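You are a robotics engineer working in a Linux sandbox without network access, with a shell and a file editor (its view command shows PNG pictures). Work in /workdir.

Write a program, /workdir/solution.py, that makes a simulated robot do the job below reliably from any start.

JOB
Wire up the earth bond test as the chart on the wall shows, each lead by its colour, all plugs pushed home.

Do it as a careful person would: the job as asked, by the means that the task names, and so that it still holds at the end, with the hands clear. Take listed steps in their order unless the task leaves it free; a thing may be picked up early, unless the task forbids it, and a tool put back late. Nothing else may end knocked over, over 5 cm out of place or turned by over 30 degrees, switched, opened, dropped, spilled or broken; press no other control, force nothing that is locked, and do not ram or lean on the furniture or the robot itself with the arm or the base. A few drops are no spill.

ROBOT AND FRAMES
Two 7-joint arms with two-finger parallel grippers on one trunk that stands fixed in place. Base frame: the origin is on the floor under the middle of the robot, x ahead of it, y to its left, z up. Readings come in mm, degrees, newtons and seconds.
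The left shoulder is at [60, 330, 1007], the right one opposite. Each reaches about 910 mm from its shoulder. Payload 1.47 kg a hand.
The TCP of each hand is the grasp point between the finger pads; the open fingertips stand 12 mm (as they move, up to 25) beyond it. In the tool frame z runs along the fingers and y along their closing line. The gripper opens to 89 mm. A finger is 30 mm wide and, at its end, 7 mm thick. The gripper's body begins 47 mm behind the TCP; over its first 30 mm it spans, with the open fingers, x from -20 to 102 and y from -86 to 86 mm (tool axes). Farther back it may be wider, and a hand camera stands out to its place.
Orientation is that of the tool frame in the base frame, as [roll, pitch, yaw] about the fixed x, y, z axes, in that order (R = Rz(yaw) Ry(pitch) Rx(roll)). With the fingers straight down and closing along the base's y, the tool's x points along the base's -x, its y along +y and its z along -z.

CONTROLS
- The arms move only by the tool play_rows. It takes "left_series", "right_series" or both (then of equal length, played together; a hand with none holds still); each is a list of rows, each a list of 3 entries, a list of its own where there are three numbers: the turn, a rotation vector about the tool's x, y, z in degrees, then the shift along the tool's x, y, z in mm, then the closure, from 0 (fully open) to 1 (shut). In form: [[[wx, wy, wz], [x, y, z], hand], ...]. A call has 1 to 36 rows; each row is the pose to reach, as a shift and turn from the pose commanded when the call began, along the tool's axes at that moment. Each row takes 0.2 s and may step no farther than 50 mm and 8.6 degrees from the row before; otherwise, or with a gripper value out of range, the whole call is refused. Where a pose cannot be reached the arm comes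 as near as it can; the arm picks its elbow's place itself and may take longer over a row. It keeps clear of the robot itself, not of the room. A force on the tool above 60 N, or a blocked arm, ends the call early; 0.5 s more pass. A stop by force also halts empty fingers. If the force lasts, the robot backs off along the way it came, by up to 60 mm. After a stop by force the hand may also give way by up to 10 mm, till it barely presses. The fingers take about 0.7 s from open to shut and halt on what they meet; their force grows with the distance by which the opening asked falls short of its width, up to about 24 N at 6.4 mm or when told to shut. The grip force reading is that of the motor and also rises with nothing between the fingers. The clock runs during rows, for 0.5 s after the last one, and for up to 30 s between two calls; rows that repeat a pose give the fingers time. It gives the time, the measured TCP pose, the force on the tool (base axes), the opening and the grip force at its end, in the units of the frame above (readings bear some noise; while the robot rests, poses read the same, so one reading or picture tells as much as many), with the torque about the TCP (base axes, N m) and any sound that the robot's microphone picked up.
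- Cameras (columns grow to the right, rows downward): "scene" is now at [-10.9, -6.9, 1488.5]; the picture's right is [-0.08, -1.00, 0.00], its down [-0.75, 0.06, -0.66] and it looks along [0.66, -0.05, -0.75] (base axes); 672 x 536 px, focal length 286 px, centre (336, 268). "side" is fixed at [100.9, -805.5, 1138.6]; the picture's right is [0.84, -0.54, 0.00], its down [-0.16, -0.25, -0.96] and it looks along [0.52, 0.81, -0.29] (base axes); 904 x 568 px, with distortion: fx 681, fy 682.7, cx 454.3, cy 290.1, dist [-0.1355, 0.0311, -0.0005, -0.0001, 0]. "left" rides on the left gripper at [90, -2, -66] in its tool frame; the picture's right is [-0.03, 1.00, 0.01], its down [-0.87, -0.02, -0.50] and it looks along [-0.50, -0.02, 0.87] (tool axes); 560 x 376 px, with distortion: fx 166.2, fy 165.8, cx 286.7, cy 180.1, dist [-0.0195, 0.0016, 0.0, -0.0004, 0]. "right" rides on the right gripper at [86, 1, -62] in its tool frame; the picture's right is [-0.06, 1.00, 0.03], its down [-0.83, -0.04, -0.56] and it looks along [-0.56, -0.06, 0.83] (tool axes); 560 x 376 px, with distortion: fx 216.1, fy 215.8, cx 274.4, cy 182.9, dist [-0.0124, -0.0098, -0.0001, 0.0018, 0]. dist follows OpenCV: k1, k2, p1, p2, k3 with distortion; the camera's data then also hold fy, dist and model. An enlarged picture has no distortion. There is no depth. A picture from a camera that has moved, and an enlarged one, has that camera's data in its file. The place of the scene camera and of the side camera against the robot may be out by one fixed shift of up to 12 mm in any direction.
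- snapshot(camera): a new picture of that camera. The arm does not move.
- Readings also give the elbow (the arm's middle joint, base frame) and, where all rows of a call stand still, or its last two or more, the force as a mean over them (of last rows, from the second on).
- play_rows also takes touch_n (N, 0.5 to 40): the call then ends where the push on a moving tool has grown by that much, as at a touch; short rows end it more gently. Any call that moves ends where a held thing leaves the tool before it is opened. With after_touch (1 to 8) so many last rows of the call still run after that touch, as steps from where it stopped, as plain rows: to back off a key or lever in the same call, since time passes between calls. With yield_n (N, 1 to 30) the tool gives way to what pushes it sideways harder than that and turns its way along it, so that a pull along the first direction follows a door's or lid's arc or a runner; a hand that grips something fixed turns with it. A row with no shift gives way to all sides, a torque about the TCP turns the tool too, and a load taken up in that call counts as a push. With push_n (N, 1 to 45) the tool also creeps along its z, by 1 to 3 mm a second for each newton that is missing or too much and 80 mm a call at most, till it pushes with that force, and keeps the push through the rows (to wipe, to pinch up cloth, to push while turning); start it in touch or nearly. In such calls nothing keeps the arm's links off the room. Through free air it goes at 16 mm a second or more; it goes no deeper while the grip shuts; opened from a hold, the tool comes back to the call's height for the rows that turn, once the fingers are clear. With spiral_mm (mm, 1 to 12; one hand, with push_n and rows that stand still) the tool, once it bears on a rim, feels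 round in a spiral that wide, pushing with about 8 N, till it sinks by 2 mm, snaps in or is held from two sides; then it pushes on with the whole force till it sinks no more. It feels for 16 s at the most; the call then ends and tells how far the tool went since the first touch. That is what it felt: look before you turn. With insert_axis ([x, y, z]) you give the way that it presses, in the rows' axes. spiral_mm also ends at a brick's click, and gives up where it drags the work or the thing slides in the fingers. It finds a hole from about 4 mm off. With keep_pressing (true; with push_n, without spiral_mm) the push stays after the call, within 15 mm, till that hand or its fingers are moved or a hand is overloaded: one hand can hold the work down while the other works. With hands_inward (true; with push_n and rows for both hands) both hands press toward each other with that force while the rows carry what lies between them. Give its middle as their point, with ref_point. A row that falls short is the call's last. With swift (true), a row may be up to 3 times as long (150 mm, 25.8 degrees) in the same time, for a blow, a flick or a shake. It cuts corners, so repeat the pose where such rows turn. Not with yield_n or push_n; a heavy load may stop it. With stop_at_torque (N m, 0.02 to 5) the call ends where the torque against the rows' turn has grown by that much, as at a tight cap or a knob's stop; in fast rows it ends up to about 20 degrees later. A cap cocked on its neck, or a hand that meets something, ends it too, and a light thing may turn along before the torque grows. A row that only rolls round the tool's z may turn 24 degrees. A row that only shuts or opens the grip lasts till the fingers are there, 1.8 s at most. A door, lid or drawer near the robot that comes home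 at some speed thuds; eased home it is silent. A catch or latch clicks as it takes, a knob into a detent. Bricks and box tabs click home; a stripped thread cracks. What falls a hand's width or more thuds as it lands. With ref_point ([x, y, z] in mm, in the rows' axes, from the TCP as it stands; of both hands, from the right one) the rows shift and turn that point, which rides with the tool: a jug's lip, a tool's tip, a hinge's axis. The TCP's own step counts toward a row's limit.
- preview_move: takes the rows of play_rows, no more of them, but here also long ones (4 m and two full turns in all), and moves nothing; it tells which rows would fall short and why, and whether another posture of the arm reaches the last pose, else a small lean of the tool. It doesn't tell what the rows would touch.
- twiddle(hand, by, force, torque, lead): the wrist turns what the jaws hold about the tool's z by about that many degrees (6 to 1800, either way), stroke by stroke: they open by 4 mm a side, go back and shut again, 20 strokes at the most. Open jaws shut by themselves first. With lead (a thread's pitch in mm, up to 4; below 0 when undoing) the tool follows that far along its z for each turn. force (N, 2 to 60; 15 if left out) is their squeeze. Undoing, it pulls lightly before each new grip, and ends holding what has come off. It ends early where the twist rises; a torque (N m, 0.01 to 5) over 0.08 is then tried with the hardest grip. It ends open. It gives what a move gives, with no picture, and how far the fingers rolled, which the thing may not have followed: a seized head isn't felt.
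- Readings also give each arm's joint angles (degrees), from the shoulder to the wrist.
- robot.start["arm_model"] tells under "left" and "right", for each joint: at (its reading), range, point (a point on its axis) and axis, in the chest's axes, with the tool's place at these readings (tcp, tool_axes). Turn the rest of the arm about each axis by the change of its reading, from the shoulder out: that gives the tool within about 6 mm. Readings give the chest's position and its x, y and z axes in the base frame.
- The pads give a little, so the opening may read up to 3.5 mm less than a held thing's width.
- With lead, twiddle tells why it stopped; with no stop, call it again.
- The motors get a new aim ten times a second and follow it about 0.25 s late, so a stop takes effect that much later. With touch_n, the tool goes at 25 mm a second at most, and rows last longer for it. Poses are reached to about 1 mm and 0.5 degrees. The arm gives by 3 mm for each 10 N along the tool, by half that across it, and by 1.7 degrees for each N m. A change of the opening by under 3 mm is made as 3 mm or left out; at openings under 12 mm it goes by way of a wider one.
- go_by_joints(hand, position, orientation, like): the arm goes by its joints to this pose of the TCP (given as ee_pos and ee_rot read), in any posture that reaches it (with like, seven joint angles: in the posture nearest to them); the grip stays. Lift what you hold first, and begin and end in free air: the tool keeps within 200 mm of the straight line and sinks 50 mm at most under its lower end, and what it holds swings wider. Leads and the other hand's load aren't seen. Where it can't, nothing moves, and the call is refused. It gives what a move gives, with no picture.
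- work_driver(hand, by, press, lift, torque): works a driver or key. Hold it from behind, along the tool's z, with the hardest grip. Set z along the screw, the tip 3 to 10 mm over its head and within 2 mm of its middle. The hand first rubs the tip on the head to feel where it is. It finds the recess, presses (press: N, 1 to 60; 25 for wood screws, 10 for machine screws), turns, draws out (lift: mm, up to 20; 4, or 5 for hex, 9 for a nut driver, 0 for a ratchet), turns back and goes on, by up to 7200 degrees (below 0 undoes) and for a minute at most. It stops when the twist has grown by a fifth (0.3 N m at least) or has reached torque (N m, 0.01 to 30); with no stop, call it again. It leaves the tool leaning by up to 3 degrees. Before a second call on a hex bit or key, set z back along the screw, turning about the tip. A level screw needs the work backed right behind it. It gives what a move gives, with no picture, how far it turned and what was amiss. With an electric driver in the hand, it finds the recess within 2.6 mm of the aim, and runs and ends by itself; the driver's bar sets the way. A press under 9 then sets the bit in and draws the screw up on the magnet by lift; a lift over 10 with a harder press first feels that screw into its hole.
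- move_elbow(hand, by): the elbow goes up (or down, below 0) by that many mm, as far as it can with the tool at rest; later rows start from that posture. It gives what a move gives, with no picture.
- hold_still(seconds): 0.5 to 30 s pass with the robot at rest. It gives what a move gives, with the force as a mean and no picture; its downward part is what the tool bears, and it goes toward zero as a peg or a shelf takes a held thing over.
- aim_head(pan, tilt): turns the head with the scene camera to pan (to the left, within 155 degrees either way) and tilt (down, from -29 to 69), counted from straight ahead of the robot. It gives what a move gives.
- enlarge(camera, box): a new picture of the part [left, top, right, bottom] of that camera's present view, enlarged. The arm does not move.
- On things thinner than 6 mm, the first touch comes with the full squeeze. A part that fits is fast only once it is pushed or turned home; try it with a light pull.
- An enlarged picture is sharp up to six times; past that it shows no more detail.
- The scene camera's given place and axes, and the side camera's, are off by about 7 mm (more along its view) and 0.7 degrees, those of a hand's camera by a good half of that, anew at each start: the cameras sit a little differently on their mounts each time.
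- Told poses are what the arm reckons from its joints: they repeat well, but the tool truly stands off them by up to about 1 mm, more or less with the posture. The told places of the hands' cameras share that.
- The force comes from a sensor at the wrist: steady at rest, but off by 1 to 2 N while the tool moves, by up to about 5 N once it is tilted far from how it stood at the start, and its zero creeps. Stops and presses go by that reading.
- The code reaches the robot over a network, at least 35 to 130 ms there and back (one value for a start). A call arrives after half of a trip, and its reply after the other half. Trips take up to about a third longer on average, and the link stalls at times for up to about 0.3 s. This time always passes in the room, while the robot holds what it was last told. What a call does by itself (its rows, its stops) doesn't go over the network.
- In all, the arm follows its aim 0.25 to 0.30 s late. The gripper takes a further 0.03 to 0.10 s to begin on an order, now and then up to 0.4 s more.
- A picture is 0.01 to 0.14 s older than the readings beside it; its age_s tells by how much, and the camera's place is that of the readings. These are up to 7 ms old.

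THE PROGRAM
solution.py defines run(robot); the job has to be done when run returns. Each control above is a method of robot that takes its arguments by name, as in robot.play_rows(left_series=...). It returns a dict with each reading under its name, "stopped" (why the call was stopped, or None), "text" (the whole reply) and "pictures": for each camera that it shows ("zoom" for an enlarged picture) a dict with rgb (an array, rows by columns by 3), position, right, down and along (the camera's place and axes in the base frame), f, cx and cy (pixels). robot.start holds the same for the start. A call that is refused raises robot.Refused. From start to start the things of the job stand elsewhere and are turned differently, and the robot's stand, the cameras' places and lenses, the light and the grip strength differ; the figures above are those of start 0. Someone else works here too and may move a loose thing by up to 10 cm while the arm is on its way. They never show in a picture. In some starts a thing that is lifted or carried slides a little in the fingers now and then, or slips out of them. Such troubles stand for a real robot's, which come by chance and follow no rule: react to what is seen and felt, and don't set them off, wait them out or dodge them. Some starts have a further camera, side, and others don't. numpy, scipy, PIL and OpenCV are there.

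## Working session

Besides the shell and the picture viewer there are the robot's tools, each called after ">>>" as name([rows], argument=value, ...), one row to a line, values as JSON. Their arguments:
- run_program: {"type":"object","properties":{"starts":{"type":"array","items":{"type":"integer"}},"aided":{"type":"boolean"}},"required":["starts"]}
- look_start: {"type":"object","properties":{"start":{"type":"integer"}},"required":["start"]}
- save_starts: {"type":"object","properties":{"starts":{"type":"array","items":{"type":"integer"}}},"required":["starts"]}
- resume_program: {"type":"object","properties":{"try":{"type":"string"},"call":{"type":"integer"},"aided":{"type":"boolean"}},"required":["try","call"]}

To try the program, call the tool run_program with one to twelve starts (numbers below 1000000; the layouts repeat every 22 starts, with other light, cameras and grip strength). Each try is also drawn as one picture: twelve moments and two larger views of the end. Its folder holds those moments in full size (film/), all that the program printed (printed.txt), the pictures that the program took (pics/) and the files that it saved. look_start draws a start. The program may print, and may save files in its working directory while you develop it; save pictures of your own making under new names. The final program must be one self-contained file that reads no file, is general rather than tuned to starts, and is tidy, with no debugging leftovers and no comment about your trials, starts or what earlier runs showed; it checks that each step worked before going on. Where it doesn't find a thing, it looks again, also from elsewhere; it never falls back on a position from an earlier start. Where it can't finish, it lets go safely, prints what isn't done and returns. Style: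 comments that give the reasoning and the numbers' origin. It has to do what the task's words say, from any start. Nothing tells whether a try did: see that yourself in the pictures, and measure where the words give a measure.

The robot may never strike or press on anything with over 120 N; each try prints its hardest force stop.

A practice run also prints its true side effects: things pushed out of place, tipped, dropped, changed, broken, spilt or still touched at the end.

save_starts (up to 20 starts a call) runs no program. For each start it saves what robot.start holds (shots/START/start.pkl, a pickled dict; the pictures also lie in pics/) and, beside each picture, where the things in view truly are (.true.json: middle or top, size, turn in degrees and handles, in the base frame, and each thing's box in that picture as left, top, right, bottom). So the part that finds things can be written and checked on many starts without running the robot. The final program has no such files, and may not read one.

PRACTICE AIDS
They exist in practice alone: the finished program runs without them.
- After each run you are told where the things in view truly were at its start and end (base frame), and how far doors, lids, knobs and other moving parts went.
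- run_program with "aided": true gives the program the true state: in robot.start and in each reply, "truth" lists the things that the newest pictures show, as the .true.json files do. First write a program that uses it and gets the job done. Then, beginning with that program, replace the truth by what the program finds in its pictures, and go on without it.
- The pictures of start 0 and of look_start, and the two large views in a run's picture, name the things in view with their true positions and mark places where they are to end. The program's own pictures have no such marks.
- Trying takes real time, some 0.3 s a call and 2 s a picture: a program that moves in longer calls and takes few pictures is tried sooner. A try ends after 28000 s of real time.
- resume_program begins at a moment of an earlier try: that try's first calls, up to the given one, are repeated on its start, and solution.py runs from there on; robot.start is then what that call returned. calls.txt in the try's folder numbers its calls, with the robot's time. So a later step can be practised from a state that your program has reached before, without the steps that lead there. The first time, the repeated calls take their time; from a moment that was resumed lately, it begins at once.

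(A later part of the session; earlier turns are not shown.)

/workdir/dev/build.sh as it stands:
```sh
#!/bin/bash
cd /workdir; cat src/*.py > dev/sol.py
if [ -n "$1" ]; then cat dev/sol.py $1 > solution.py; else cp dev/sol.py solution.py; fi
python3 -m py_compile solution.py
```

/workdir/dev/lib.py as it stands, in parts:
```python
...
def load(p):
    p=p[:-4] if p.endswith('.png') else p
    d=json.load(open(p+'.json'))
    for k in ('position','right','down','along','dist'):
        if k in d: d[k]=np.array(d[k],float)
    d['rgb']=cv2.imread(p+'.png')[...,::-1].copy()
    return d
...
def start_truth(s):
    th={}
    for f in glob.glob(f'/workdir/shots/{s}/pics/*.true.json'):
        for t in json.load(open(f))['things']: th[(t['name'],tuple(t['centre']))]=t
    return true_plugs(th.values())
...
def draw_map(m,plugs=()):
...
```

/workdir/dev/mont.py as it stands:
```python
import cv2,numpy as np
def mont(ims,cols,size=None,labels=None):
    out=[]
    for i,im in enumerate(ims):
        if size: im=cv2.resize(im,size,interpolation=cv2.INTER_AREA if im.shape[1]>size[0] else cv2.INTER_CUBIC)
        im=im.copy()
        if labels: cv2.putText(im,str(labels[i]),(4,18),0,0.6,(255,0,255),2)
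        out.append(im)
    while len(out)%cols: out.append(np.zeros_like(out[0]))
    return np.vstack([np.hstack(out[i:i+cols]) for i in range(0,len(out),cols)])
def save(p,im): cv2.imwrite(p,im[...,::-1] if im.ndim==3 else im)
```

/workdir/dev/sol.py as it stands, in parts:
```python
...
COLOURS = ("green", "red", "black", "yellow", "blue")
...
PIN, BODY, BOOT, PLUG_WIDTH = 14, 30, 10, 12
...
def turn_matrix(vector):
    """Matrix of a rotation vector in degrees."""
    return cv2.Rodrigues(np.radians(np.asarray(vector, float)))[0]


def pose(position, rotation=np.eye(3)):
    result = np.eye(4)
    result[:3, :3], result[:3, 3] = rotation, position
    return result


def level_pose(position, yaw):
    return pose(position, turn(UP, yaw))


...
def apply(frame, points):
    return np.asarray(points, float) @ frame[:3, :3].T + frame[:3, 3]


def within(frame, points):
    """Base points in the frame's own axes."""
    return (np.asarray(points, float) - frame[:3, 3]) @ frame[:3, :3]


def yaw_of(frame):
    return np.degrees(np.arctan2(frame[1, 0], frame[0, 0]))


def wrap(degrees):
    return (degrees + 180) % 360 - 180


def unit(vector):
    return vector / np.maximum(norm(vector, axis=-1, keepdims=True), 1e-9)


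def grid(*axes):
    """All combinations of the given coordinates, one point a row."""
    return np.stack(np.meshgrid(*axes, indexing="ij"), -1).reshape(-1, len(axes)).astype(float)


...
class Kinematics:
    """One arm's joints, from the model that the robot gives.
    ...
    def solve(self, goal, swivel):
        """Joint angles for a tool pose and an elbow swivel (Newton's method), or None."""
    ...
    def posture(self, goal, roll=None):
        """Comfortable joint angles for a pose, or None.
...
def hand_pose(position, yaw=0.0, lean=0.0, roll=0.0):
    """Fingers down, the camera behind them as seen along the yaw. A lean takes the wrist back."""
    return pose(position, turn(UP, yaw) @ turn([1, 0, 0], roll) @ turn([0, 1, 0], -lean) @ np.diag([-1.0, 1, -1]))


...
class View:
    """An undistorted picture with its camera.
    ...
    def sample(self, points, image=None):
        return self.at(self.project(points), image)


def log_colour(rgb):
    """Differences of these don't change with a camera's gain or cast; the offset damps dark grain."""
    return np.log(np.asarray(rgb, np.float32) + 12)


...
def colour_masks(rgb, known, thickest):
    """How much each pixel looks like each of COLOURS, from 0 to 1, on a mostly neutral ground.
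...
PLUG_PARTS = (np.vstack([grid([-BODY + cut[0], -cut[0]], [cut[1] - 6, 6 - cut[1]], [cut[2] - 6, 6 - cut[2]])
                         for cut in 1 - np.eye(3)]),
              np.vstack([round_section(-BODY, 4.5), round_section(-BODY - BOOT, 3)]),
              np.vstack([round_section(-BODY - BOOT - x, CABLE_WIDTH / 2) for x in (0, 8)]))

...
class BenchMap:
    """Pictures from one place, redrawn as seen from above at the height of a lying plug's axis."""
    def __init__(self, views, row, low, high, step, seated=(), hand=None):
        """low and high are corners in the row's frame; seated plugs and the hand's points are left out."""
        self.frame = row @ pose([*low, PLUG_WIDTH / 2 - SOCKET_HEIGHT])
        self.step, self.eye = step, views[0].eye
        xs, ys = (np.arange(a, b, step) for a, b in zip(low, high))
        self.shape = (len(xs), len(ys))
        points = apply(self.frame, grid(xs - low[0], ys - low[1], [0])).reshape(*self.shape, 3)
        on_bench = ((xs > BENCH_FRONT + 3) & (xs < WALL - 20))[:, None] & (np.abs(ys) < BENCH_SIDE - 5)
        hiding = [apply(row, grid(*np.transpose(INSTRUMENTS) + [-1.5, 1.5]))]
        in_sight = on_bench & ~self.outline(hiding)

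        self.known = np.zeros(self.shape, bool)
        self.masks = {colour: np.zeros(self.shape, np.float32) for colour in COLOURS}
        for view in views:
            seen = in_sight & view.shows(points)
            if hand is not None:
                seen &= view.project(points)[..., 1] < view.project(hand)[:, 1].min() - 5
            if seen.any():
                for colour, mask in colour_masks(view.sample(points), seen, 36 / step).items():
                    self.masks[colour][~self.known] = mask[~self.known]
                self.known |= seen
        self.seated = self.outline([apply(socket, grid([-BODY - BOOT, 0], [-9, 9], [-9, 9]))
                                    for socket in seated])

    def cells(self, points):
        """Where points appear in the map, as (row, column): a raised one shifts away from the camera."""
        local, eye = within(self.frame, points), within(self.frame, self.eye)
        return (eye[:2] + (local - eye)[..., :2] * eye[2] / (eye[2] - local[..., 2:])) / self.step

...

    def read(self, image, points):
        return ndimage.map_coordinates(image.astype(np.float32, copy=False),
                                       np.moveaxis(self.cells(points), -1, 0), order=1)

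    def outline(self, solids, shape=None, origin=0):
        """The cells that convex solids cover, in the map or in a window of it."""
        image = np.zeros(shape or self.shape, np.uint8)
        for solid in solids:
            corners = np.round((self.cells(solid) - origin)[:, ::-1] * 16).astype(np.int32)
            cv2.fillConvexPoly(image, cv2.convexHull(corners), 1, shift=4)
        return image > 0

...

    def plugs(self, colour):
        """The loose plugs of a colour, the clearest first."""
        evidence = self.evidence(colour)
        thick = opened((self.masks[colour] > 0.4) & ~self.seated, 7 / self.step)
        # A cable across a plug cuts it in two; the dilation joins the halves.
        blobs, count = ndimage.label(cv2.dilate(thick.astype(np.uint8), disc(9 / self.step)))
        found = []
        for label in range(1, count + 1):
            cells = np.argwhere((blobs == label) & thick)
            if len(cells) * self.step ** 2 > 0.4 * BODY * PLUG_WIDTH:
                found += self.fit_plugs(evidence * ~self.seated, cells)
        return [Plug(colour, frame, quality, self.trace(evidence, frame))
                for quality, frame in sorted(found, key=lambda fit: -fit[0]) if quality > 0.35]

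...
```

```bash
cd /workdir/dev && cat > t_reach.py <<'E'
from lib import *
from sol import *
st=pickle.load(open('/workdir/shots/0/start.pkl','rb'))
K=Kinematics(st,'right')
print(K.points, K.low,K.high)
for z in (760,800,870,940):
  for y in (-330,0,150):
    o=[]
    for lean in (-10,0,8,15,25,35):
        x=400
        while K.posture(hand_pose([x+10,y,z],0,lean)) is not None: x+=10
        o.append(x)
    print(z,y,o)
E
python3 t_reach.py; cat > t_look.py <<'E'
from lib import *
from sol import *
ims=[]
for s in (1,3,9,21):
    D=pickle.load(open(f'/workdir/runs/008_start{s}/looks.pkl','rb'))
    for k,(side,c,fr,vv,tt) in enumerate(D['looks']):
        if (c=='black' and len(ims)%4==0) or (len(ims)%4==2 and c=={1:'black',3:'yellow',9:'blue',21:'blue'}[s]): ims+=[v['rgb'] for v in vv]
save('/workdir/view/a.png',mont(ims,4,(480,322)))
E
python3 t_look.py
```

```text
[[  60.03 -330.09 1007.  ]
 [  60.03 -330.09 1007.  ]
 [ -31.65 -503.   1225.1 ]
 [   9.75 -488.6  1253.9 ]
 [ 307.83 -320.17 1332.1 ]
 [ 307.83 -320.17 1332.1 ]
 [ 370.63 -277.26 1235.2 ]] [-175. -116. -175.   -3. -175.  -95. -175.] [175. 118. 175. 181. 175. 178. 175.]
760 -330 [730, 770, 810, 830, 870, 890]
760 0 [650, 690, 730, 760, 790, 820]
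760 150 [550, 590, 620, 650, 690, 720]
800 -330 [730, 770, 810, 830, 870, 900]
800 0 [650, 690, 730, 760, 790, 820]
800 150 [550, 590, 620, 650, 690, 720]
870 -330 [720, 760, 800, 830, 870, 900]
870 0 [640, 680, 720, 750, 790, 820]
870 150 [530, 580, 610, 650, 690, 720]
940 -330 [700, 750, 780, 820, 860, 890]
940 0 [620, 670, 700, 730, 780, 820]
940 150 [510, 560, 590, 630, 670, 710]
```

View /workdir/view/a.png

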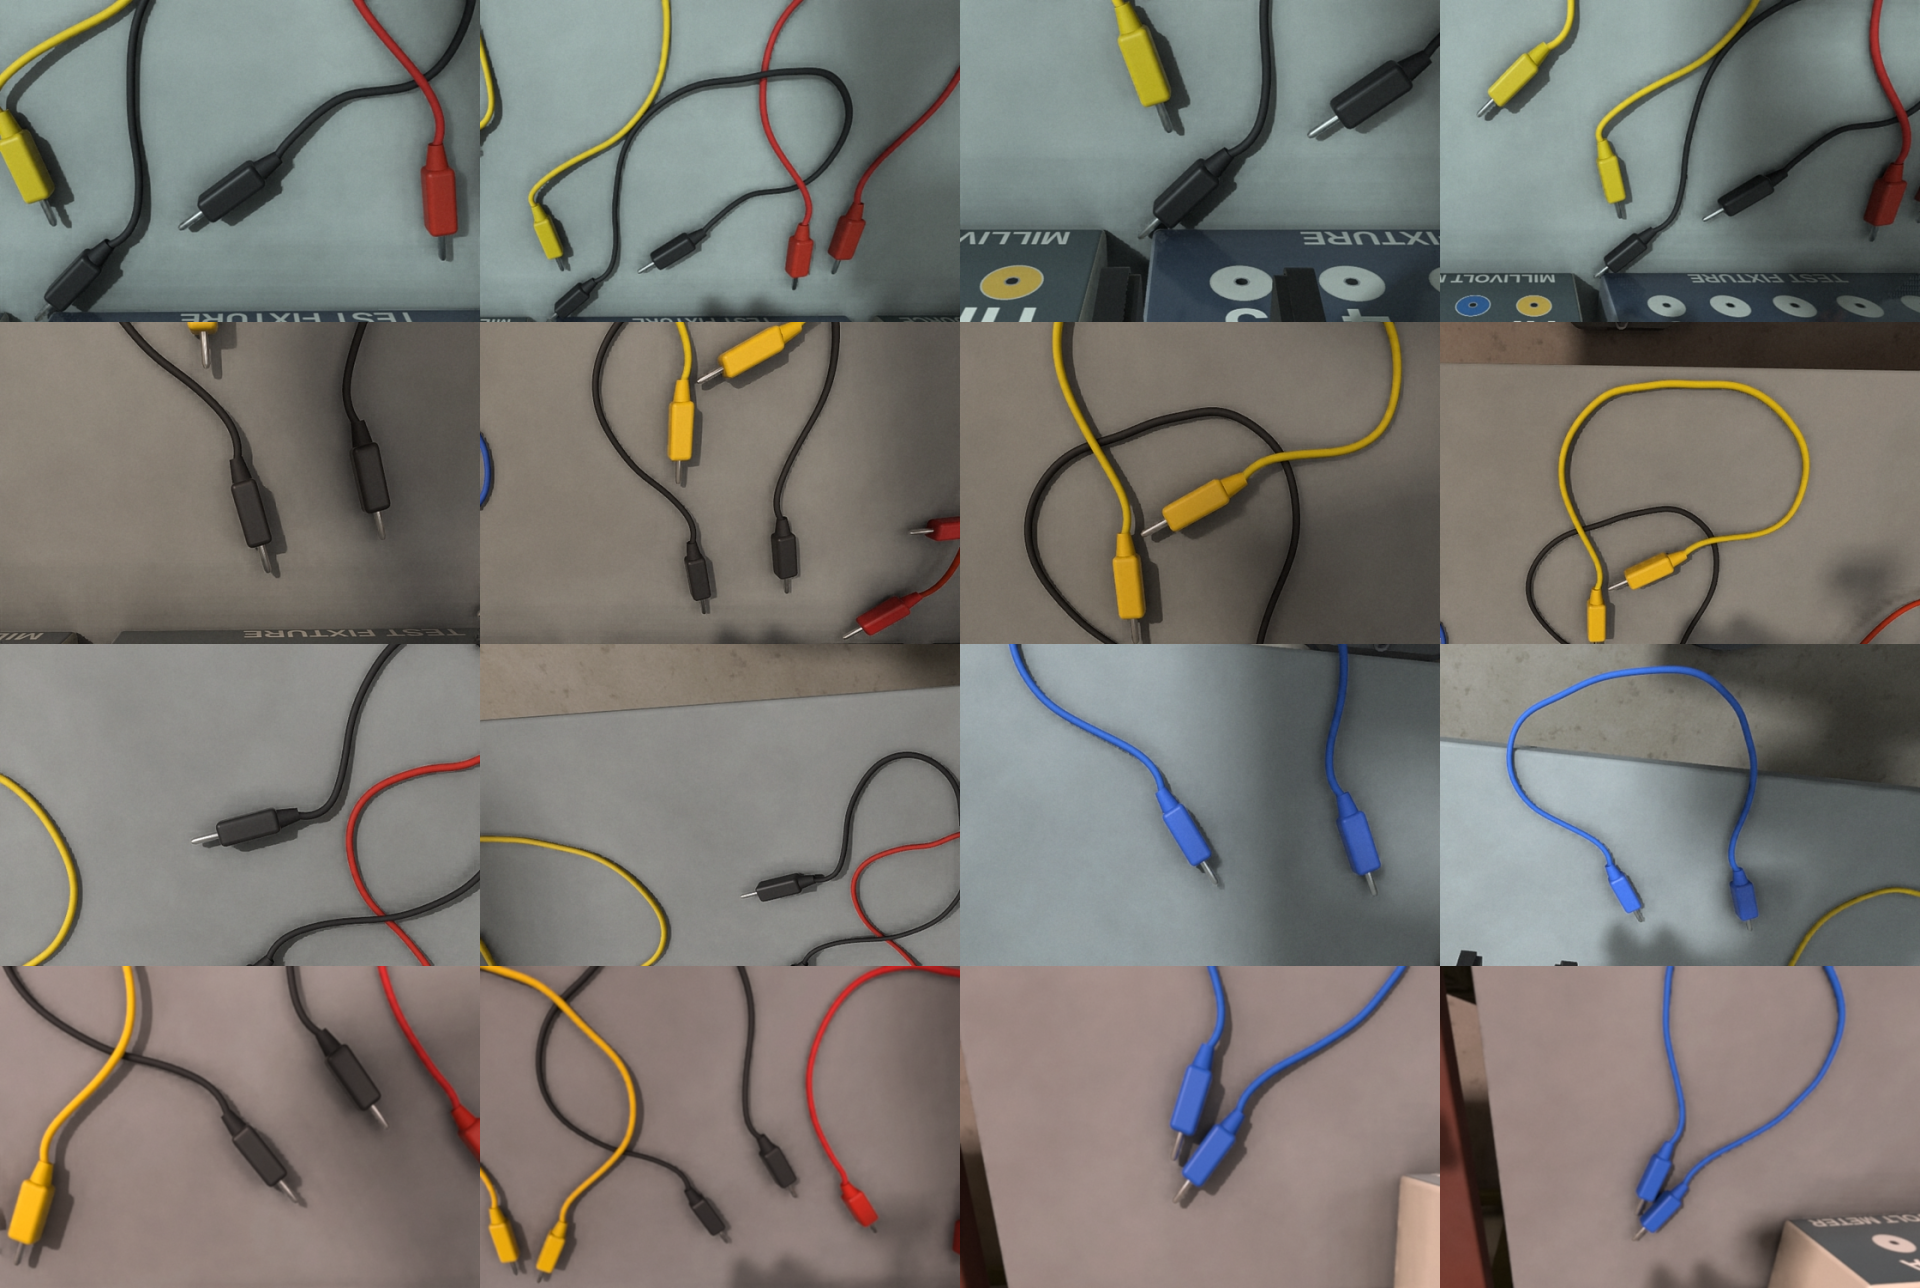

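```bash
cd /workdir && cat > src/55_stereo.py <<'E'
def nearest_to_rays(eyes, points):
    """The point that comes closest to the rays from the eyes through the points."""
    across = [np.eye(3) - np.outer(ray, ray) for ray in unit(np.array(points) - eyes)]
    return np.linalg.solve(sum(across), sum(matrix @ eye for matrix, eye in zip(across, eyes)))


def refine(maps, colour, frame, lying):
    """Fit a plug's outline to several maps at once. A lying plug keeps its height and stays level.

    Gives its frame and how sharply the outline parts its colour from the rest, from 0 to 1.
    """
    def moved(values):
        x, y, yaw, z, pitch = np.r_[values, 0, 0][:5]
        return (frame @ pose([x - BODY / 2, y, z], turn_matrix([0, 3 * pitch, 3 * yaw]))
                @ pose([BODY / 2, 0, 0]))

    def contrast(values, images, band):
        total, length = 0, 0
        body, boot = (apply(moved(values), part) for part in PLUG_PARTS[:2])
        for bench, image in zip(maps, images):
            for part in (body, boot):
                corners = cv2.convexHull(bench.cells(part).astype(np.float32))[:, 0]
                sides = np.roll(corners, -1, axis=0) - corners
                points = corners[:, None] + sides[:, None] * np.linspace(0.05, 0.95, 10)[:, None]
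                outward = unit(sides[:, None, ::-1] * [1, -1]) * band / bench.step
                inner, outer = (ndimage.map_coordinates(image, np.moveaxis(points + way * outward, -1, 0), order=1)
                                for way in (-1, 1))
                total += (inner - outer).mean(axis=1) @ norm(sides, axis=1)
                length += norm(sides, axis=1).sum()
        return total / length

    values = np.zeros(3 if lying else 5)
    for band in (1.5, 0.8):
        images = [cv2.GaussianBlur(bench.likeness(colour, frame), (0, 0), 0.6 * band / bench.step) for bench in maps]
        fit = minimize(lambda values: -contrast(values, images, band), values, method="Nelder-Mead",
                       options={"initial_simplex": np.vstack([values, values + band * np.eye(len(values))]),
                                "xatol": 0.05, "fatol": 1e-3})
        values = fit.x
    return moved(values), -fit.fun


E
python3 - <<'E'
p='/workdir/src/50_map.py';s=open(p).read()
s=s.replace('''        self.known = np.zeros(self.shape, bool)
''','''        self.known = np.zeros(self.shape, bool)
        self.rgb = np.zeros((*self.shape, 3), np.float32)
''')
s=s.replace('''                for colour, mask in colour_masks(view.sample(points), seen, 36 / step).items():
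''','''                rgb = view.sample(points)
                self.rgb[~self.known] = rgb[~self.known]
                for colour, mask in colour_masks(rgb, seen, 36 / step).items():
''')
s=s.replace('''    def plugs(self, colour):''','''    def likeness(self, colour, frame):
        """An image that is 1 on the plug at that frame and falls off evenly across its edges."""
        if colour != "black":
            return self.masks[colour]
        # Its shadow can be nearly as dark as a black plug, so the plug's own brightness sets the scale.
        grey = log_colour(self.rgb.mean(axis=2))
        own = np.percentile(grey[self.outline([apply(frame, grid([-26, -4], [-3, 3], [0, 6]))])], 60)
        return np.clip(1 - (grey - own - 0.05) / 0.35, 0, 1)

    def plugs(self, colour):''')
open(p,'w').write(s)
E
cat > dev/t_look.py <<'E'
from lib import *
from sol import *
import time
from multiprocessing import Pool
def f(s):
    D=pickle.load(open(f'/workdir/runs/008_start{s}/looks.pkl','rb'));T=start_truth(s);out=[]
    for k,(side,c,fr,vv,tt) in enumerate(D['looks']):
        if len(vv)<2: continue
        row=D[side][0];m=within(row,fr[:3,3])[:2];t=time.time()
        maps=[BenchMap([View(v)],row,m-[150,120],m+[70,120],.5,hand=apply(tool,grid([15],[-20,20],[25]))) for v,tool in zip(vv,tt)]
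        t1=time.time()-t
        _,q,y=min((x for x in T if x[0]==c),key=lambda x:norm(x[1]-fr[:3,3]))
        tf=level_pose(q,y)
        ps=maps[0].plugs(c)
        if not ps: print(s,c,'none');continue
        p=min(ps,key=lambda p:norm(p.frame[:3,3]-q));t2=time.time()-t
        a,ca=refine(maps,c,p.frame,True);b,cb=refine(maps,c,a,False)
        e=lambda F:np.r_[within(tf,F[:3,3])[:2],wrap(yaw_of(F)-y)]
        out.append((s,c,np.r_[e(fr),e(p.frame),e(a),ca,e(b),within(a,apply(b,[-15,0,0]))[2],np.degrees(b[2,0]),cb,p.quality,t1,t2,time.time()-t]))
    return out
R=sum(Pool(2).map(f,(0,1,2,3,4,5,9,10,12,16,20,21)),[])
np.set_printoptions(precision=1,formatter={'float':lambda x:f'{x:5.1f}'})
print('head3 | map3 | lying3 c | free3 z pitch c | q t t t')
for c in COLOURS:
    A=np.array([r[2] for r in R if r[1]==c]);print(c[:3],'mean',A.mean(0));print('    std ',A.std(0));print('    max ',abs(A).max(0))
for s,c,a in R:
    if abs(a[6])>1.6 or abs(a[13])>1.5 or abs(a[14])>3.5: print(s,c,a)
E
dev/build.sh && cd dev && OMP_NUM_THREADS=1 python3 t_look.py
```

```text
5 black none
3 black none
head3 | map3 | lying3 c | free3 z pitch c | q t t t
gre mean [ -1.1   0.6   0.8  -0.6   0.3   0.0  -0.6   0.1  -0.2   0.6  -0.4  -0.1  -0.5  -0.7  -2.3   0.6   0.8   0.3   0.7   0.8]
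    std  [  0.7   1.3   3.5   0.5   0.9   2.0   0.5   0.7   0.4   0.0   0.5   0.8   0.6   0.6   1.0   0.0   0.0   0.0   0.1   0.1]
    max  [  2.3   3.4   7.0   2.0   2.2   4.0   1.8   1.4   1.0   0.6   1.3   1.5   2.2   2.1   4.7   0.6   0.9   0.3   0.8   0.9]
red mean [ -0.8   0.0  -0.3  -0.3   0.1  -0.2  -0.2   0.0  -0.0   0.6  -0.3   0.1  -0.1   0.3  -0.9   0.6   0.9   0.3   0.9   1.0]
    std  [  0.8   1.0   2.9   0.7   0.8   2.0   0.6   0.6   0.3   0.0   0.6   0.7   0.4   0.8   1.9   0.0   0.0   0.0   0.5   0.5]
    max  [  2.4   2.7   6.0   1.6   1.7   3.0   1.4   1.3   0.7   0.7   1.4   1.5   1.1   2.2   7.3   0.7   0.9   0.3   2.7   2.8]
bla mean [ -1.4   0.4   0.4  -2.3   3.0  -2.2  -1.4   1.5  -3.8   0.3  -0.8   1.8  -3.7  -1.9  -3.0   0.4   0.8   0.3   1.0   1.2]
    std  [  0.8   0.9   2.6  13.9  17.8  31.3  14.4  18.0  28.9   0.1  14.3  18.2  28.9   2.1   7.9   0.1   0.2   0.0   0.7   0.7]
    max  [  3.4   2.3   7.0  54.7  58.9 144.0  53.5  59.8 134.5   0.5  52.7  60.5 135.0   8.6  25.0   0.5   1.0   0.3   2.8   2.9]
yel mean [ -0.6  -0.5  -1.0  -0.3  -0.2  -0.1  -0.2  -0.1   0.1   0.6  -0.5  -0.2   0.1   1.0  -0.6   0.6   0.9   0.3   0.8   0.9]
    std  [  0.7   1.1   2.5   0.6   0.7   1.9   0.5   0.5   0.4   0.0   0.7   0.6   0.4   1.2   2.1   0.0   0.0   0.0   0.1   0.1]
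    max  [  2.6   3.0   6.0   1.3   1.9   3.0   1.3   1.4   1.1   0.7   2.8   1.4   0.8   4.0   5.2   0.7   1.0   0.3   0.8   0.9]
blu mean [ -0.7   0.0  -0.9  -0.3  -0.2   0.3  -0.2  -0.2   0.1   0.6  -0.3  -0.3   0.2   0.2  -0.3   0.6   0.8   0.3   0.9   1.0]
    std  [  0.7   1.2   2.8   0.6   1.0   1.9   0.5   1.0   0.4   0.0   0.5   1.0   0.5   0.9   1.8   0.0   0.0   0.0   0.6   0.6]
    max  [  2.1   2.8   5.0   1.2   2.6   3.0   1.3   2.6   1.1   0.7   1.3   2.4   1.1   2.5   4.6   0.7   0.9   0.3   2.7   2.8]
0 green [  0.0   1.7   1.0   0.2   0.8  -1.0   0.3   0.8  -0.1   0.5   0.6   0.7   0.0  -1.6  -2.6   0.6   0.8   0.3   0.8   0.9]
0 black [ -1.1   0.6   1.0  -1.8   5.6   9.0  -0.5   0.4  -0.6   0.4  -0.5   3.9   5.6  -3.4 -11.9   0.4   0.9   0.3   0.7   0.9]
1 black [ -0.4   2.3   7.0  -4.8   6.6   9.0  -7.3   9.5  15.0   0.1  -2.4   9.2   6.1  -8.6  -9.8   0.3   1.0   0.3   0.8   1.0]
1 black [ -3.4  -0.0  -2.0  -5.0   5.9   4.0  -0.2   0.3   0.6   0.3   0.1   1.7   3.8  -1.4  -7.0   0.4   0.9   0.3   0.8   1.0]
1 yellow [ -0.9  -0.4  -3.0  -0.6  -0.4  -1.0  -0.2  -0.2  -0.2   0.7  -0.2  -0.2  -0.3  -0.3   5.2   0.7   0.9   0.3   0.8   0.9]
1 blue [ -0.2   0.5   2.0  -0.8   0.1   2.0  -0.8  -1.1  -0.8   0.5  -0.0  -1.7  -1.1  -1.9  -1.2   0.6   0.7   0.3   0.7   0.9]
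2 black [ -1.9   0.5  -3.0   3.4   8.6   7.0   4.6   8.4   3.9   0.2   4.4   8.6   5.5   0.2  11.9   0.2   0.8   0.3   0.8   1.0]
2 black [ -1.9   1.2   1.0   3.3   7.7   7.0   3.7   7.9   4.1   0.2   3.8   8.0   5.2  -0.4  10.3   0.2   0.9   0.3   0.8   1.0]
3 red [ -0.8  -0.9  -6.0  -0.3   0.0   0.0   0.1  -0.1  -0.1   0.6  -0.5  -0.1   0.6   2.2  -7.3   0.6   0.9   0.3   0.8   0.9]
3 black [ -1.8  -0.9  -3.0  -0.7   1.2  -1.0  -1.5   0.9   0.5   0.4  -1.4   1.1   1.3   0.4  -6.6   0.4   0.6   0.3   0.6   0.7]
3 black [ -2.0   0.2   1.0  -1.2 -54.2  -1.0  -1.2 -54.8   0.8   0.4  -0.9 -55.1   0.0  -0.8  -7.0   0.4   0.9   0.3   0.5   0.7]
3 yellow [ -0.5   0.7   2.0  -0.1  -0.4   2.0  -0.7  -0.4   0.1   0.5  -0.9  -1.1  -0.2   2.3  -1.8   0.6   0.9   0.3   0.8   0.9]
3 yellow [ -1.3  -0.4  -1.0  -1.3  -0.2  -3.0  -1.3   1.4   0.7   0.5  -2.8   0.7   0.2   3.5  -3.9   0.6   0.9   0.3   0.8   0.9]
3 blue [ -0.1  -0.9  -2.0  -1.2  -0.6  -2.0  -1.3   0.4   0.2   0.5  -1.3  -0.2   0.2   2.5  -0.1   0.6   0.9   0.3   0.8   0.9]
4 black [ -2.6  -0.4  -1.0  -2.5   3.5   1.0  -0.5  -0.3  -0.6   0.4   0.2  -0.2  -0.9  -2.0   3.3   0.4   1.0   0.3   0.8   0.9]
4 yellow [ -1.0  -1.9  -6.0   0.1  -0.3  -2.0  -0.2   0.7   0.5   0.6  -1.3   0.4   0.4   2.6  -2.2   0.6   0.9   0.3   0.8   0.9]
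4 blue [ -1.0  -1.1  -2.0  -0.9   0.3   2.0  -0.1   0.0  -0.2   0.6   0.1   0.1   0.3  -0.5   3.7   0.6   0.8   0.3   0.5   0.6]
5 green [ -0.5   0.2  -1.0   0.2   0.8  -1.0   0.1   0.6  -0.2   0.6  -0.0   0.4  -0.9   0.4  -3.8   0.6   0.8   0.3   0.8   0.9]
5 black [ -0.1   0.9   3.0  -2.7   7.5  11.0   0.2   0.8  -0.1   0.3   1.6   0.7   0.9  -3.7   7.0   0.4   0.5   0.3   0.8   1.0]
9 green [ -0.2   1.3   3.0  -2.0   1.2   1.0  -1.8   0.9   0.0   0.6  -1.3   1.1   0.1  -1.5  -1.5   0.6   0.8   0.3   0.8   0.9]
9 black [ -1.3   2.0   4.0  -6.1   7.6  10.0  -1.3   0.9  -0.1   0.4  -0.6   1.0  -0.3  -1.8   3.4   0.4   0.8   0.3   0.6   0.7]
9 yellow [ -0.3  -0.6  -3.0   1.1  -1.2  -1.0   1.2  -0.5   0.7   0.6   0.6  -1.0   0.8   2.1  -1.0   0.6   0.9   0.3   0.8   0.9]
10 black [ -0.3   0.8  -2.0  -0.3   1.2  -4.0  -0.1   1.6   0.9   0.4   0.9   1.1   0.4  -1.6  -5.7   0.4   1.0   0.3   2.8   2.9]
10 black [ -0.7   0.1   2.0  -2.2   6.7  10.0  -8.0   7.6  12.4   0.2  -7.3   8.2  13.5  -4.3  -4.3   0.3   1.0   0.3   2.7   2.9]
12 green [ -0.1   0.4  -2.0  -1.0  -0.4  -4.0  -0.8   0.5  -1.0   0.5   0.0  -0.4  -2.2  -2.1  -4.7   0.5   0.7   0.3   0.6   0.7]
12 black [ -1.3   0.8   1.0  -0.2   1.9   3.0  -0.5   0.6   0.6   0.4  -0.2   0.1  -0.5  -0.9  -4.9   0.4   1.0   0.3   0.8   1.0]
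12 black [ -2.1  -0.2  -3.0  -1.1   1.0  -1.0  -1.6   0.7   0.3   0.5  -1.2   0.3  -0.5  -0.6  -5.4   0.5   0.9   0.3   0.8   1.0]
12 yellow [ -1.4  -0.1   2.0  -0.9   0.1   2.0  -0.3   0.0   0.9   0.6  -1.1  -0.2   0.6   1.8   2.1   0.6   0.9   0.3   0.8   0.9]
16 green [ -1.2   0.1  -2.0  -0.5  -0.3  -2.0  -0.6  -0.6  -0.7   0.5  -0.2  -1.3  -1.9  -1.4  -4.4   0.5   0.8   0.3   0.6   0.7]
16 red [  0.5   0.6   2.0   0.8   0.3   2.0   1.0  -0.4  -0.3   0.5   0.7  -0.5  -0.4   1.6   0.4   0.5   0.9   0.3   2.7   2.8]
16 black [ -1.8  -0.3   0.0   0.4   1.4   4.0   0.0  -0.9   0.0   0.4   0.4  -1.4  -0.9  -0.8  -5.0   0.4   1.0   0.3   0.9   1.0]
16 black [ -0.6   1.2  -1.0  34.2  58.9  15.0  39.4  59.8  13.0   0.5  40.4  60.5  13.0  -2.0  -0.9   0.5   0.4   0.3   0.5   0.7]
20 black [ -0.7   0.6   4.0 -54.7 -16.6 -144.0 -53.5 -16.4 -134.5   0.1 -52.7 -16.3 -135.0  -3.1   6.9   0.1   0.8   0.3   0.6   0.8]
20 black [ -0.6  -0.6  -2.0   0.4   9.0  10.0   0.6   7.7   0.0   0.1   0.5   8.2   0.8  -5.4 -25.0   0.2   0.7   0.3   2.7   2.9]
20 blue [ -1.5  -1.1   1.0   0.1   0.2   1.0   0.2   0.1   0.1   0.6   0.1   0.1   0.3   0.1   4.6   0.7   0.8   0.3   0.8   0.9]
21 black [ -1.9  -0.3  -1.0  -1.0  -1.7  -1.0  -1.8  -1.2  -0.1   0.4  -1.5  -1.1   0.3  -0.3  -6.5   0.5   0.7   0.3   1.0   1.1]
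21 black [ -1.8   0.4   1.0  -0.5  -0.8   1.0  -0.7  -0.5   0.2   0.5  -0.3  -0.5   0.3  -1.2  -6.0   0.5   0.9   0.3   0.8   0.9]
21 yellow [ -1.2  -0.4   3.0  -0.1  -1.0   1.0  -0.1  -1.1  -0.3   0.5  -0.4  -1.4  -0.2   1.2  -3.6   0.6   0.9   0.3   0.8   0.9]
21 yellow [ -1.0  -3.0  -5.0   0.1  -1.9  -1.0   0.4  -0.7   1.1   0.5  -0.9  -1.4   0.4   4.0  -3.2   0.6   0.9   0.3   0.8   0.9]
```

```bash
cd /workdir && cat > dev/t_avg.py <<'E'
from lib import *
from sol import *
from multiprocessing import Pool
def f(s):
    D=pickle.load(open(f'/workdir/runs/008_start{s}/looks.pkl','rb'));out=[]
    for k,(side,c,fr,vv,tt) in enumerate(D['looks']):
        if len(vv)<2 or c not in('red','blue'): continue
        row=D[side][0];m=within(row,fr[:3,3])[:2]
        v=View(vv[0])
        if norm((v.eye-apply(fr,[-20,0,0]))[:2])>25: continue
        maps=[BenchMap([v],row,m-[70,70],m+[50,70],.5)]
        a,ca=refine(maps,c,fr,True)
        out.append((c,v.sample(apply(a,grid(np.arange(-55,20,.1),np.arange(-12,12,.1),[0])).reshape(750,240,3))))
    return out
R=sum(Pool(2).map(f,(0,1,2,4,5,10,12,16,20,21)),[]);print(len(R))
ims=[]
for c in('red','blue'):
    im=np.mean([r[1] for r in R if r[0]==c],0).astype(np.uint8).transpose(1,0,2).copy()
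    im=cv2.resize(im,None,fx=2,fy=2)
    for part in PLUG_PARTS: cv2.polylines(im,[cv2.convexHull(((part[:,:2]+[55,12])*20).astype(np.int32))],True,(255,255,0),1)
    ims.append(im)
save('/workdir/view/a.png',np.vstack(ims))
E
cd dev && OMP_NUM_THREADS=1 python3 t_avg.py
```

```text
31
```

View /workdir/view/a.png

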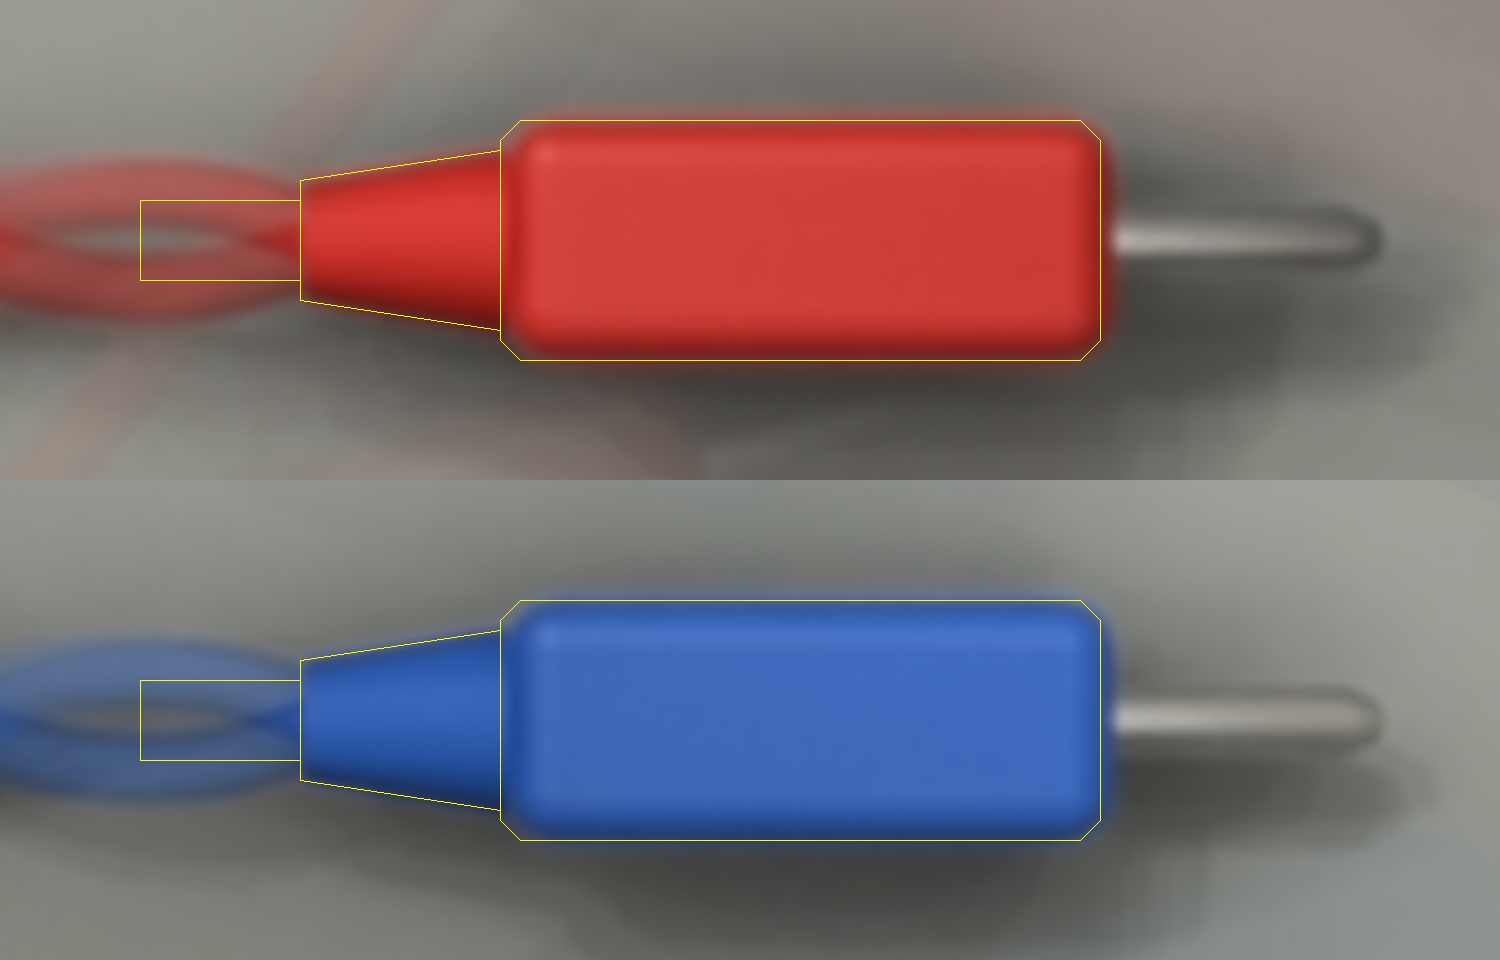

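```bash
cd /workdir && cat > src/55_stereo.py <<'E'
def edge_strength(bench, colour, frame, band):
    """How sharply a plug's outline shows in a map, from 0 to 1, over that many mm to either side.

    Any change of brightness counts as well as the fall of the plug's colour, as a black plug's shadow
    can be as dark as the plug.
    """
    total, length = 0, 0
    for part in PLUG_PARTS[:2]:
        corners = cv2.convexHull(bench.cells(apply(frame, part)).astype(np.float32))[:, 0]
        sides = np.roll(corners, -1, axis=0) - corners
        points = corners[:, None] + sides[:, None] * np.linspace(0.04, 0.96, 12)[:, None]
        outward = unit(sides[:, None, ::-1] * [1, -1]) * band / bench.step
        inner, outer = points - outward, points + outward
        change = norm(log_colour(bench.at(bench.rgb, inner)) - log_colour(bench.at(bench.rgb, outer)), axis=2)
        fall = bench.at(bench.masks[colour], inner) - bench.at(bench.masks[colour], outer)
        total += (np.tanh(change / 0.7) + fall).mean(axis=1) @ norm(sides, axis=1) / 2
        length += norm(sides, axis=1).sum()
    return total / length


def refine(maps, colour, frame, lying):
    """Fit a plug's outline to several maps at once; a lying plug keeps its height and stays level.

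    Gives the frame and the mean strength of its edges.
    """
    def moved(values):
        x, y, yaw, z, pitch = np.r_[values, 0, 0][:5]       # 3 degrees move the ends by about 1 mm
        return frame @ pose([x - BODY / 2, y, z], turn_matrix([0, 3 * pitch, 3 * yaw])) @ pose([BODY / 2, 0, 0])

    values = np.zeros(3 if lying else 5)
    for band in (1.6, 0.8):
        fit = minimize(lambda values: -np.mean([edge_strength(bench, colour, moved(values), band) for bench in maps]),
                       values, method="Nelder-Mead",
                       options={"initial_simplex": np.vstack([values, values + band * np.eye(len(values))]),
                                "xatol": 0.05, "fatol": 1e-3})
        values = fit.x
    return moved(values), -fit.fun


E
python3 - <<'E'
import re
p='/workdir/src/50_map.py';s=open(p).read()
i=s.index('    def likeness');j=s.index('    def plugs(')
s=s[:i]+s[j:]
s=s.replace('''    def read(self, image, points):
        return ndimage.map_coordinates(image.astype(np.float32, copy=False),
                                       np.moveaxis(self.cells(points), -1, 0), order=1)
''','''    @staticmethod
    def at(image, cells):
        flat = cells.reshape(1, -1, 2).astype(np.float32)
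        values = cv2.remap(image.astype(np.float32, copy=False), flat[..., 1], flat[..., 0], cv2.INTER_LINEAR)
        return values.reshape(cells.shape[:-1] + image.shape[2:])

    def read(self, image, points):
        return self.at(image, self.cells(points))
''')
s=s.replace('for cut in 1 - np.eye(3)]','for cut in 1.3 * (1 - np.eye(3))]').replace('for x in (0, 8)','for x in (0, 4)')
open(p,'w').write(s)
E
cat > dev/t_look.py <<'E'
from lib import *
from sol import *
import time
from multiprocessing import Pool
def f(s):
    D=pickle.load(open(f'/workdir/runs/008_start{s}/looks.pkl','rb'));T=start_truth(s);out=[]
    H=BenchMap([View(v) for v in D['hv']],D['left'][0],(-320,-510),(150,510),1)
    P=[p for c in COLOURS for p in H.plugs(c)]
    if len(P)!=10: print(s,[(p.colour,round(p.quality,2)) for p in P])
    for k,(side,c,fr,vv,tt) in enumerate(D['looks']):
        if len(vv)<2: continue
        fr=min(P,key=lambda p:norm(p.frame[:3,3]-fr[:3,3])).frame
        row=D[side][0];m=within(row,fr[:3,3])[:2];t=time.time()
        maps=[BenchMap([View(v)],row,m-[70,70],m+[70,70],.5,hand=apply(tool,grid([15],[-20,20],[25]))) for v,tool in zip(vv,tt)]
        _,q,y=min((x for x in T if x[0]==c),key=lambda x:norm(x[1]-fr[:3,3]))
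        tf=level_pose(q,y)
        e=lambda F:np.r_[within(tf,F[:3,3])[:2],wrap(yaw_of(F)-y)]
        h,ch=refine([H],c,fr,True);o=[e(h)]
        for M in maps:
            a,ca=refine([H,M],c,h,True);b,cb=refine([H,M],c,a,False);l,cl=refine([M],c,a,True)
            o.append(np.r_[e(l),cl*10,within(a,apply(b,[-15,0,0]))[2],np.degrees(b[2,0]),cb/ca*10])
        out.append((s,c,np.concatenate(o)))
    return out
R=sum(Pool(2).map(f,(0,1,2,3,4,5,9,10,12,16,20,21)),[])
np.set_printoptions(precision=1,formatter={'float':lambda x:f'{x:4.1f}'})
print('head3 | (lying3 c z pitch gain) x2')
for c in COLOURS:
    A=np.array([r[2] for r in R if r[1]==c]);print(c[:3],'mean',A.mean(0));print('    std ',A.std(0))
for s,c,a in R:
    if max(abs(a[3]),abs(a[10]))>2 or max(abs(a[8]),abs(a[15]))>8 or min(a[6],a[13])<3.5: print(s,c,a)
E
dev/build.sh && cd dev && OMP_NUM_THREADS=1 python3 t_look.py
```

```text
0 [('green', np.float32(0.69)), ('green', np.float32(0.68)), ('red', np.float32(0.84)), ('red', np.float32(0.79)), ('black', np.float32(0.89)), ('yellow', np.float32(0.88)), ('yellow', np.float32(0.85)), ('blue', np.float32(0.76)), ('blue', np.float32(0.67))]
3 [('green', np.float32(0.75)), ('green', np.float32(0.71)), ('red', np.float32(0.88)), ('red', np.float32(0.87)), ('black', np.float32(0.87)), ('black', np.float32(0.78)), ('black', np.float32(0.39)), ('yellow', np.float32(0.94)), ('yellow', np.float32(0.93)), ('blue', np.float32(0.87)), ('blue', np.float32(0.79))]
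head3 | (lying3 c z pitch gain) x2
gre mean [-0.6  0.3  0.2 -0.3  0.1 -0.2  7.3 -0.2 -0.5 10.2 -0.5 -0.0 -0.3  6.0 -0.0 -1.4 10.3]
    std  [ 0.6  0.7  0.9  0.5  0.7  0.4  0.3  0.7  1.4  0.3  0.5  0.8  0.4  0.4  0.7  1.1  0.6]
red mean [-0.0 -0.0 -0.3  0.0  0.1 -0.0  8.0  0.3 -0.3 10.1 -0.1 -0.0 -0.1  7.1 -0.1 -1.1 10.2]
    std  [ 0.6  0.6  0.9  0.6  0.7  0.3  0.3  0.5  1.7  0.2  0.7  0.6  0.3  0.4  0.7  1.5  0.2]
bla mean [ 1.0 -12.6 -1.6  1.3 -12.3 -1.7  6.1 -0.4 -1.1 10.4  1.2 -11.4 -0.8  6.3 -0.1 -1.3 10.3]
    std  [ 6.8 60.1  8.8  7.0 59.5  8.7  1.5  1.2  3.2  0.6  7.9 56.1  4.8  1.4  1.3  1.8  0.4]
yel mean [-0.0 -0.2  0.1 -0.0 -0.2 -0.0  8.0  0.5  1.1 10.3 -0.0  0.2 -0.1  7.2  0.5  1.3 10.5]
    std  [ 0.6  0.6  1.1  0.7  0.6  0.4  0.1  1.4  2.1  0.4  0.8  0.6  0.6  0.2  1.6  1.3  0.8]
blu mean [ 0.0  0.2 -0.4 -0.1 -0.4 -0.0  7.6 -0.6  0.0 10.9 -0.0 -0.1  0.1  7.0 -0.2  0.2 10.8]
    std  [ 0.8  1.0  0.5  0.5  1.0  0.4  0.2  1.9  1.2  1.4  0.8  1.2  0.5  0.3  2.0  1.0  1.0]
3 black [33.6 -300.8 -43.8 34.7 -297.9 -43.6  0.2  0.0 -13.8 10.5 39.2 -280.5 -23.7  0.5  1.9 -3.9 10.1]
21 black [-1.6 -0.5  0.1 -1.1 -1.8 -0.2  6.9 -2.3 -1.5 12.2 -2.2 -1.1 -0.4  6.8 -1.0 -1.5 10.3]
```

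```bash
cd /workdir && cat > dev/t_map.py <<'E'
from lib import *
from sol import *
ims=[]
for s in (0,3):
    D=pickle.load(open(f'/workdir/runs/008_start{s}/looks.pkl','rb'))
    H=BenchMap([View(v) for v in D['hv']],D['left'][0],(-320,-510),(150,510),1)
    P=[p for c in COLOURS for p in H.plugs(c)]
    ims+=[draw_map(H,P),H.rgb[::-1,::-1].astype(np.uint8)]
save('/workdir/view/a.png',mont(ims,2))
E
cd dev && python3 t_map.py
```

```text
(no output)
```

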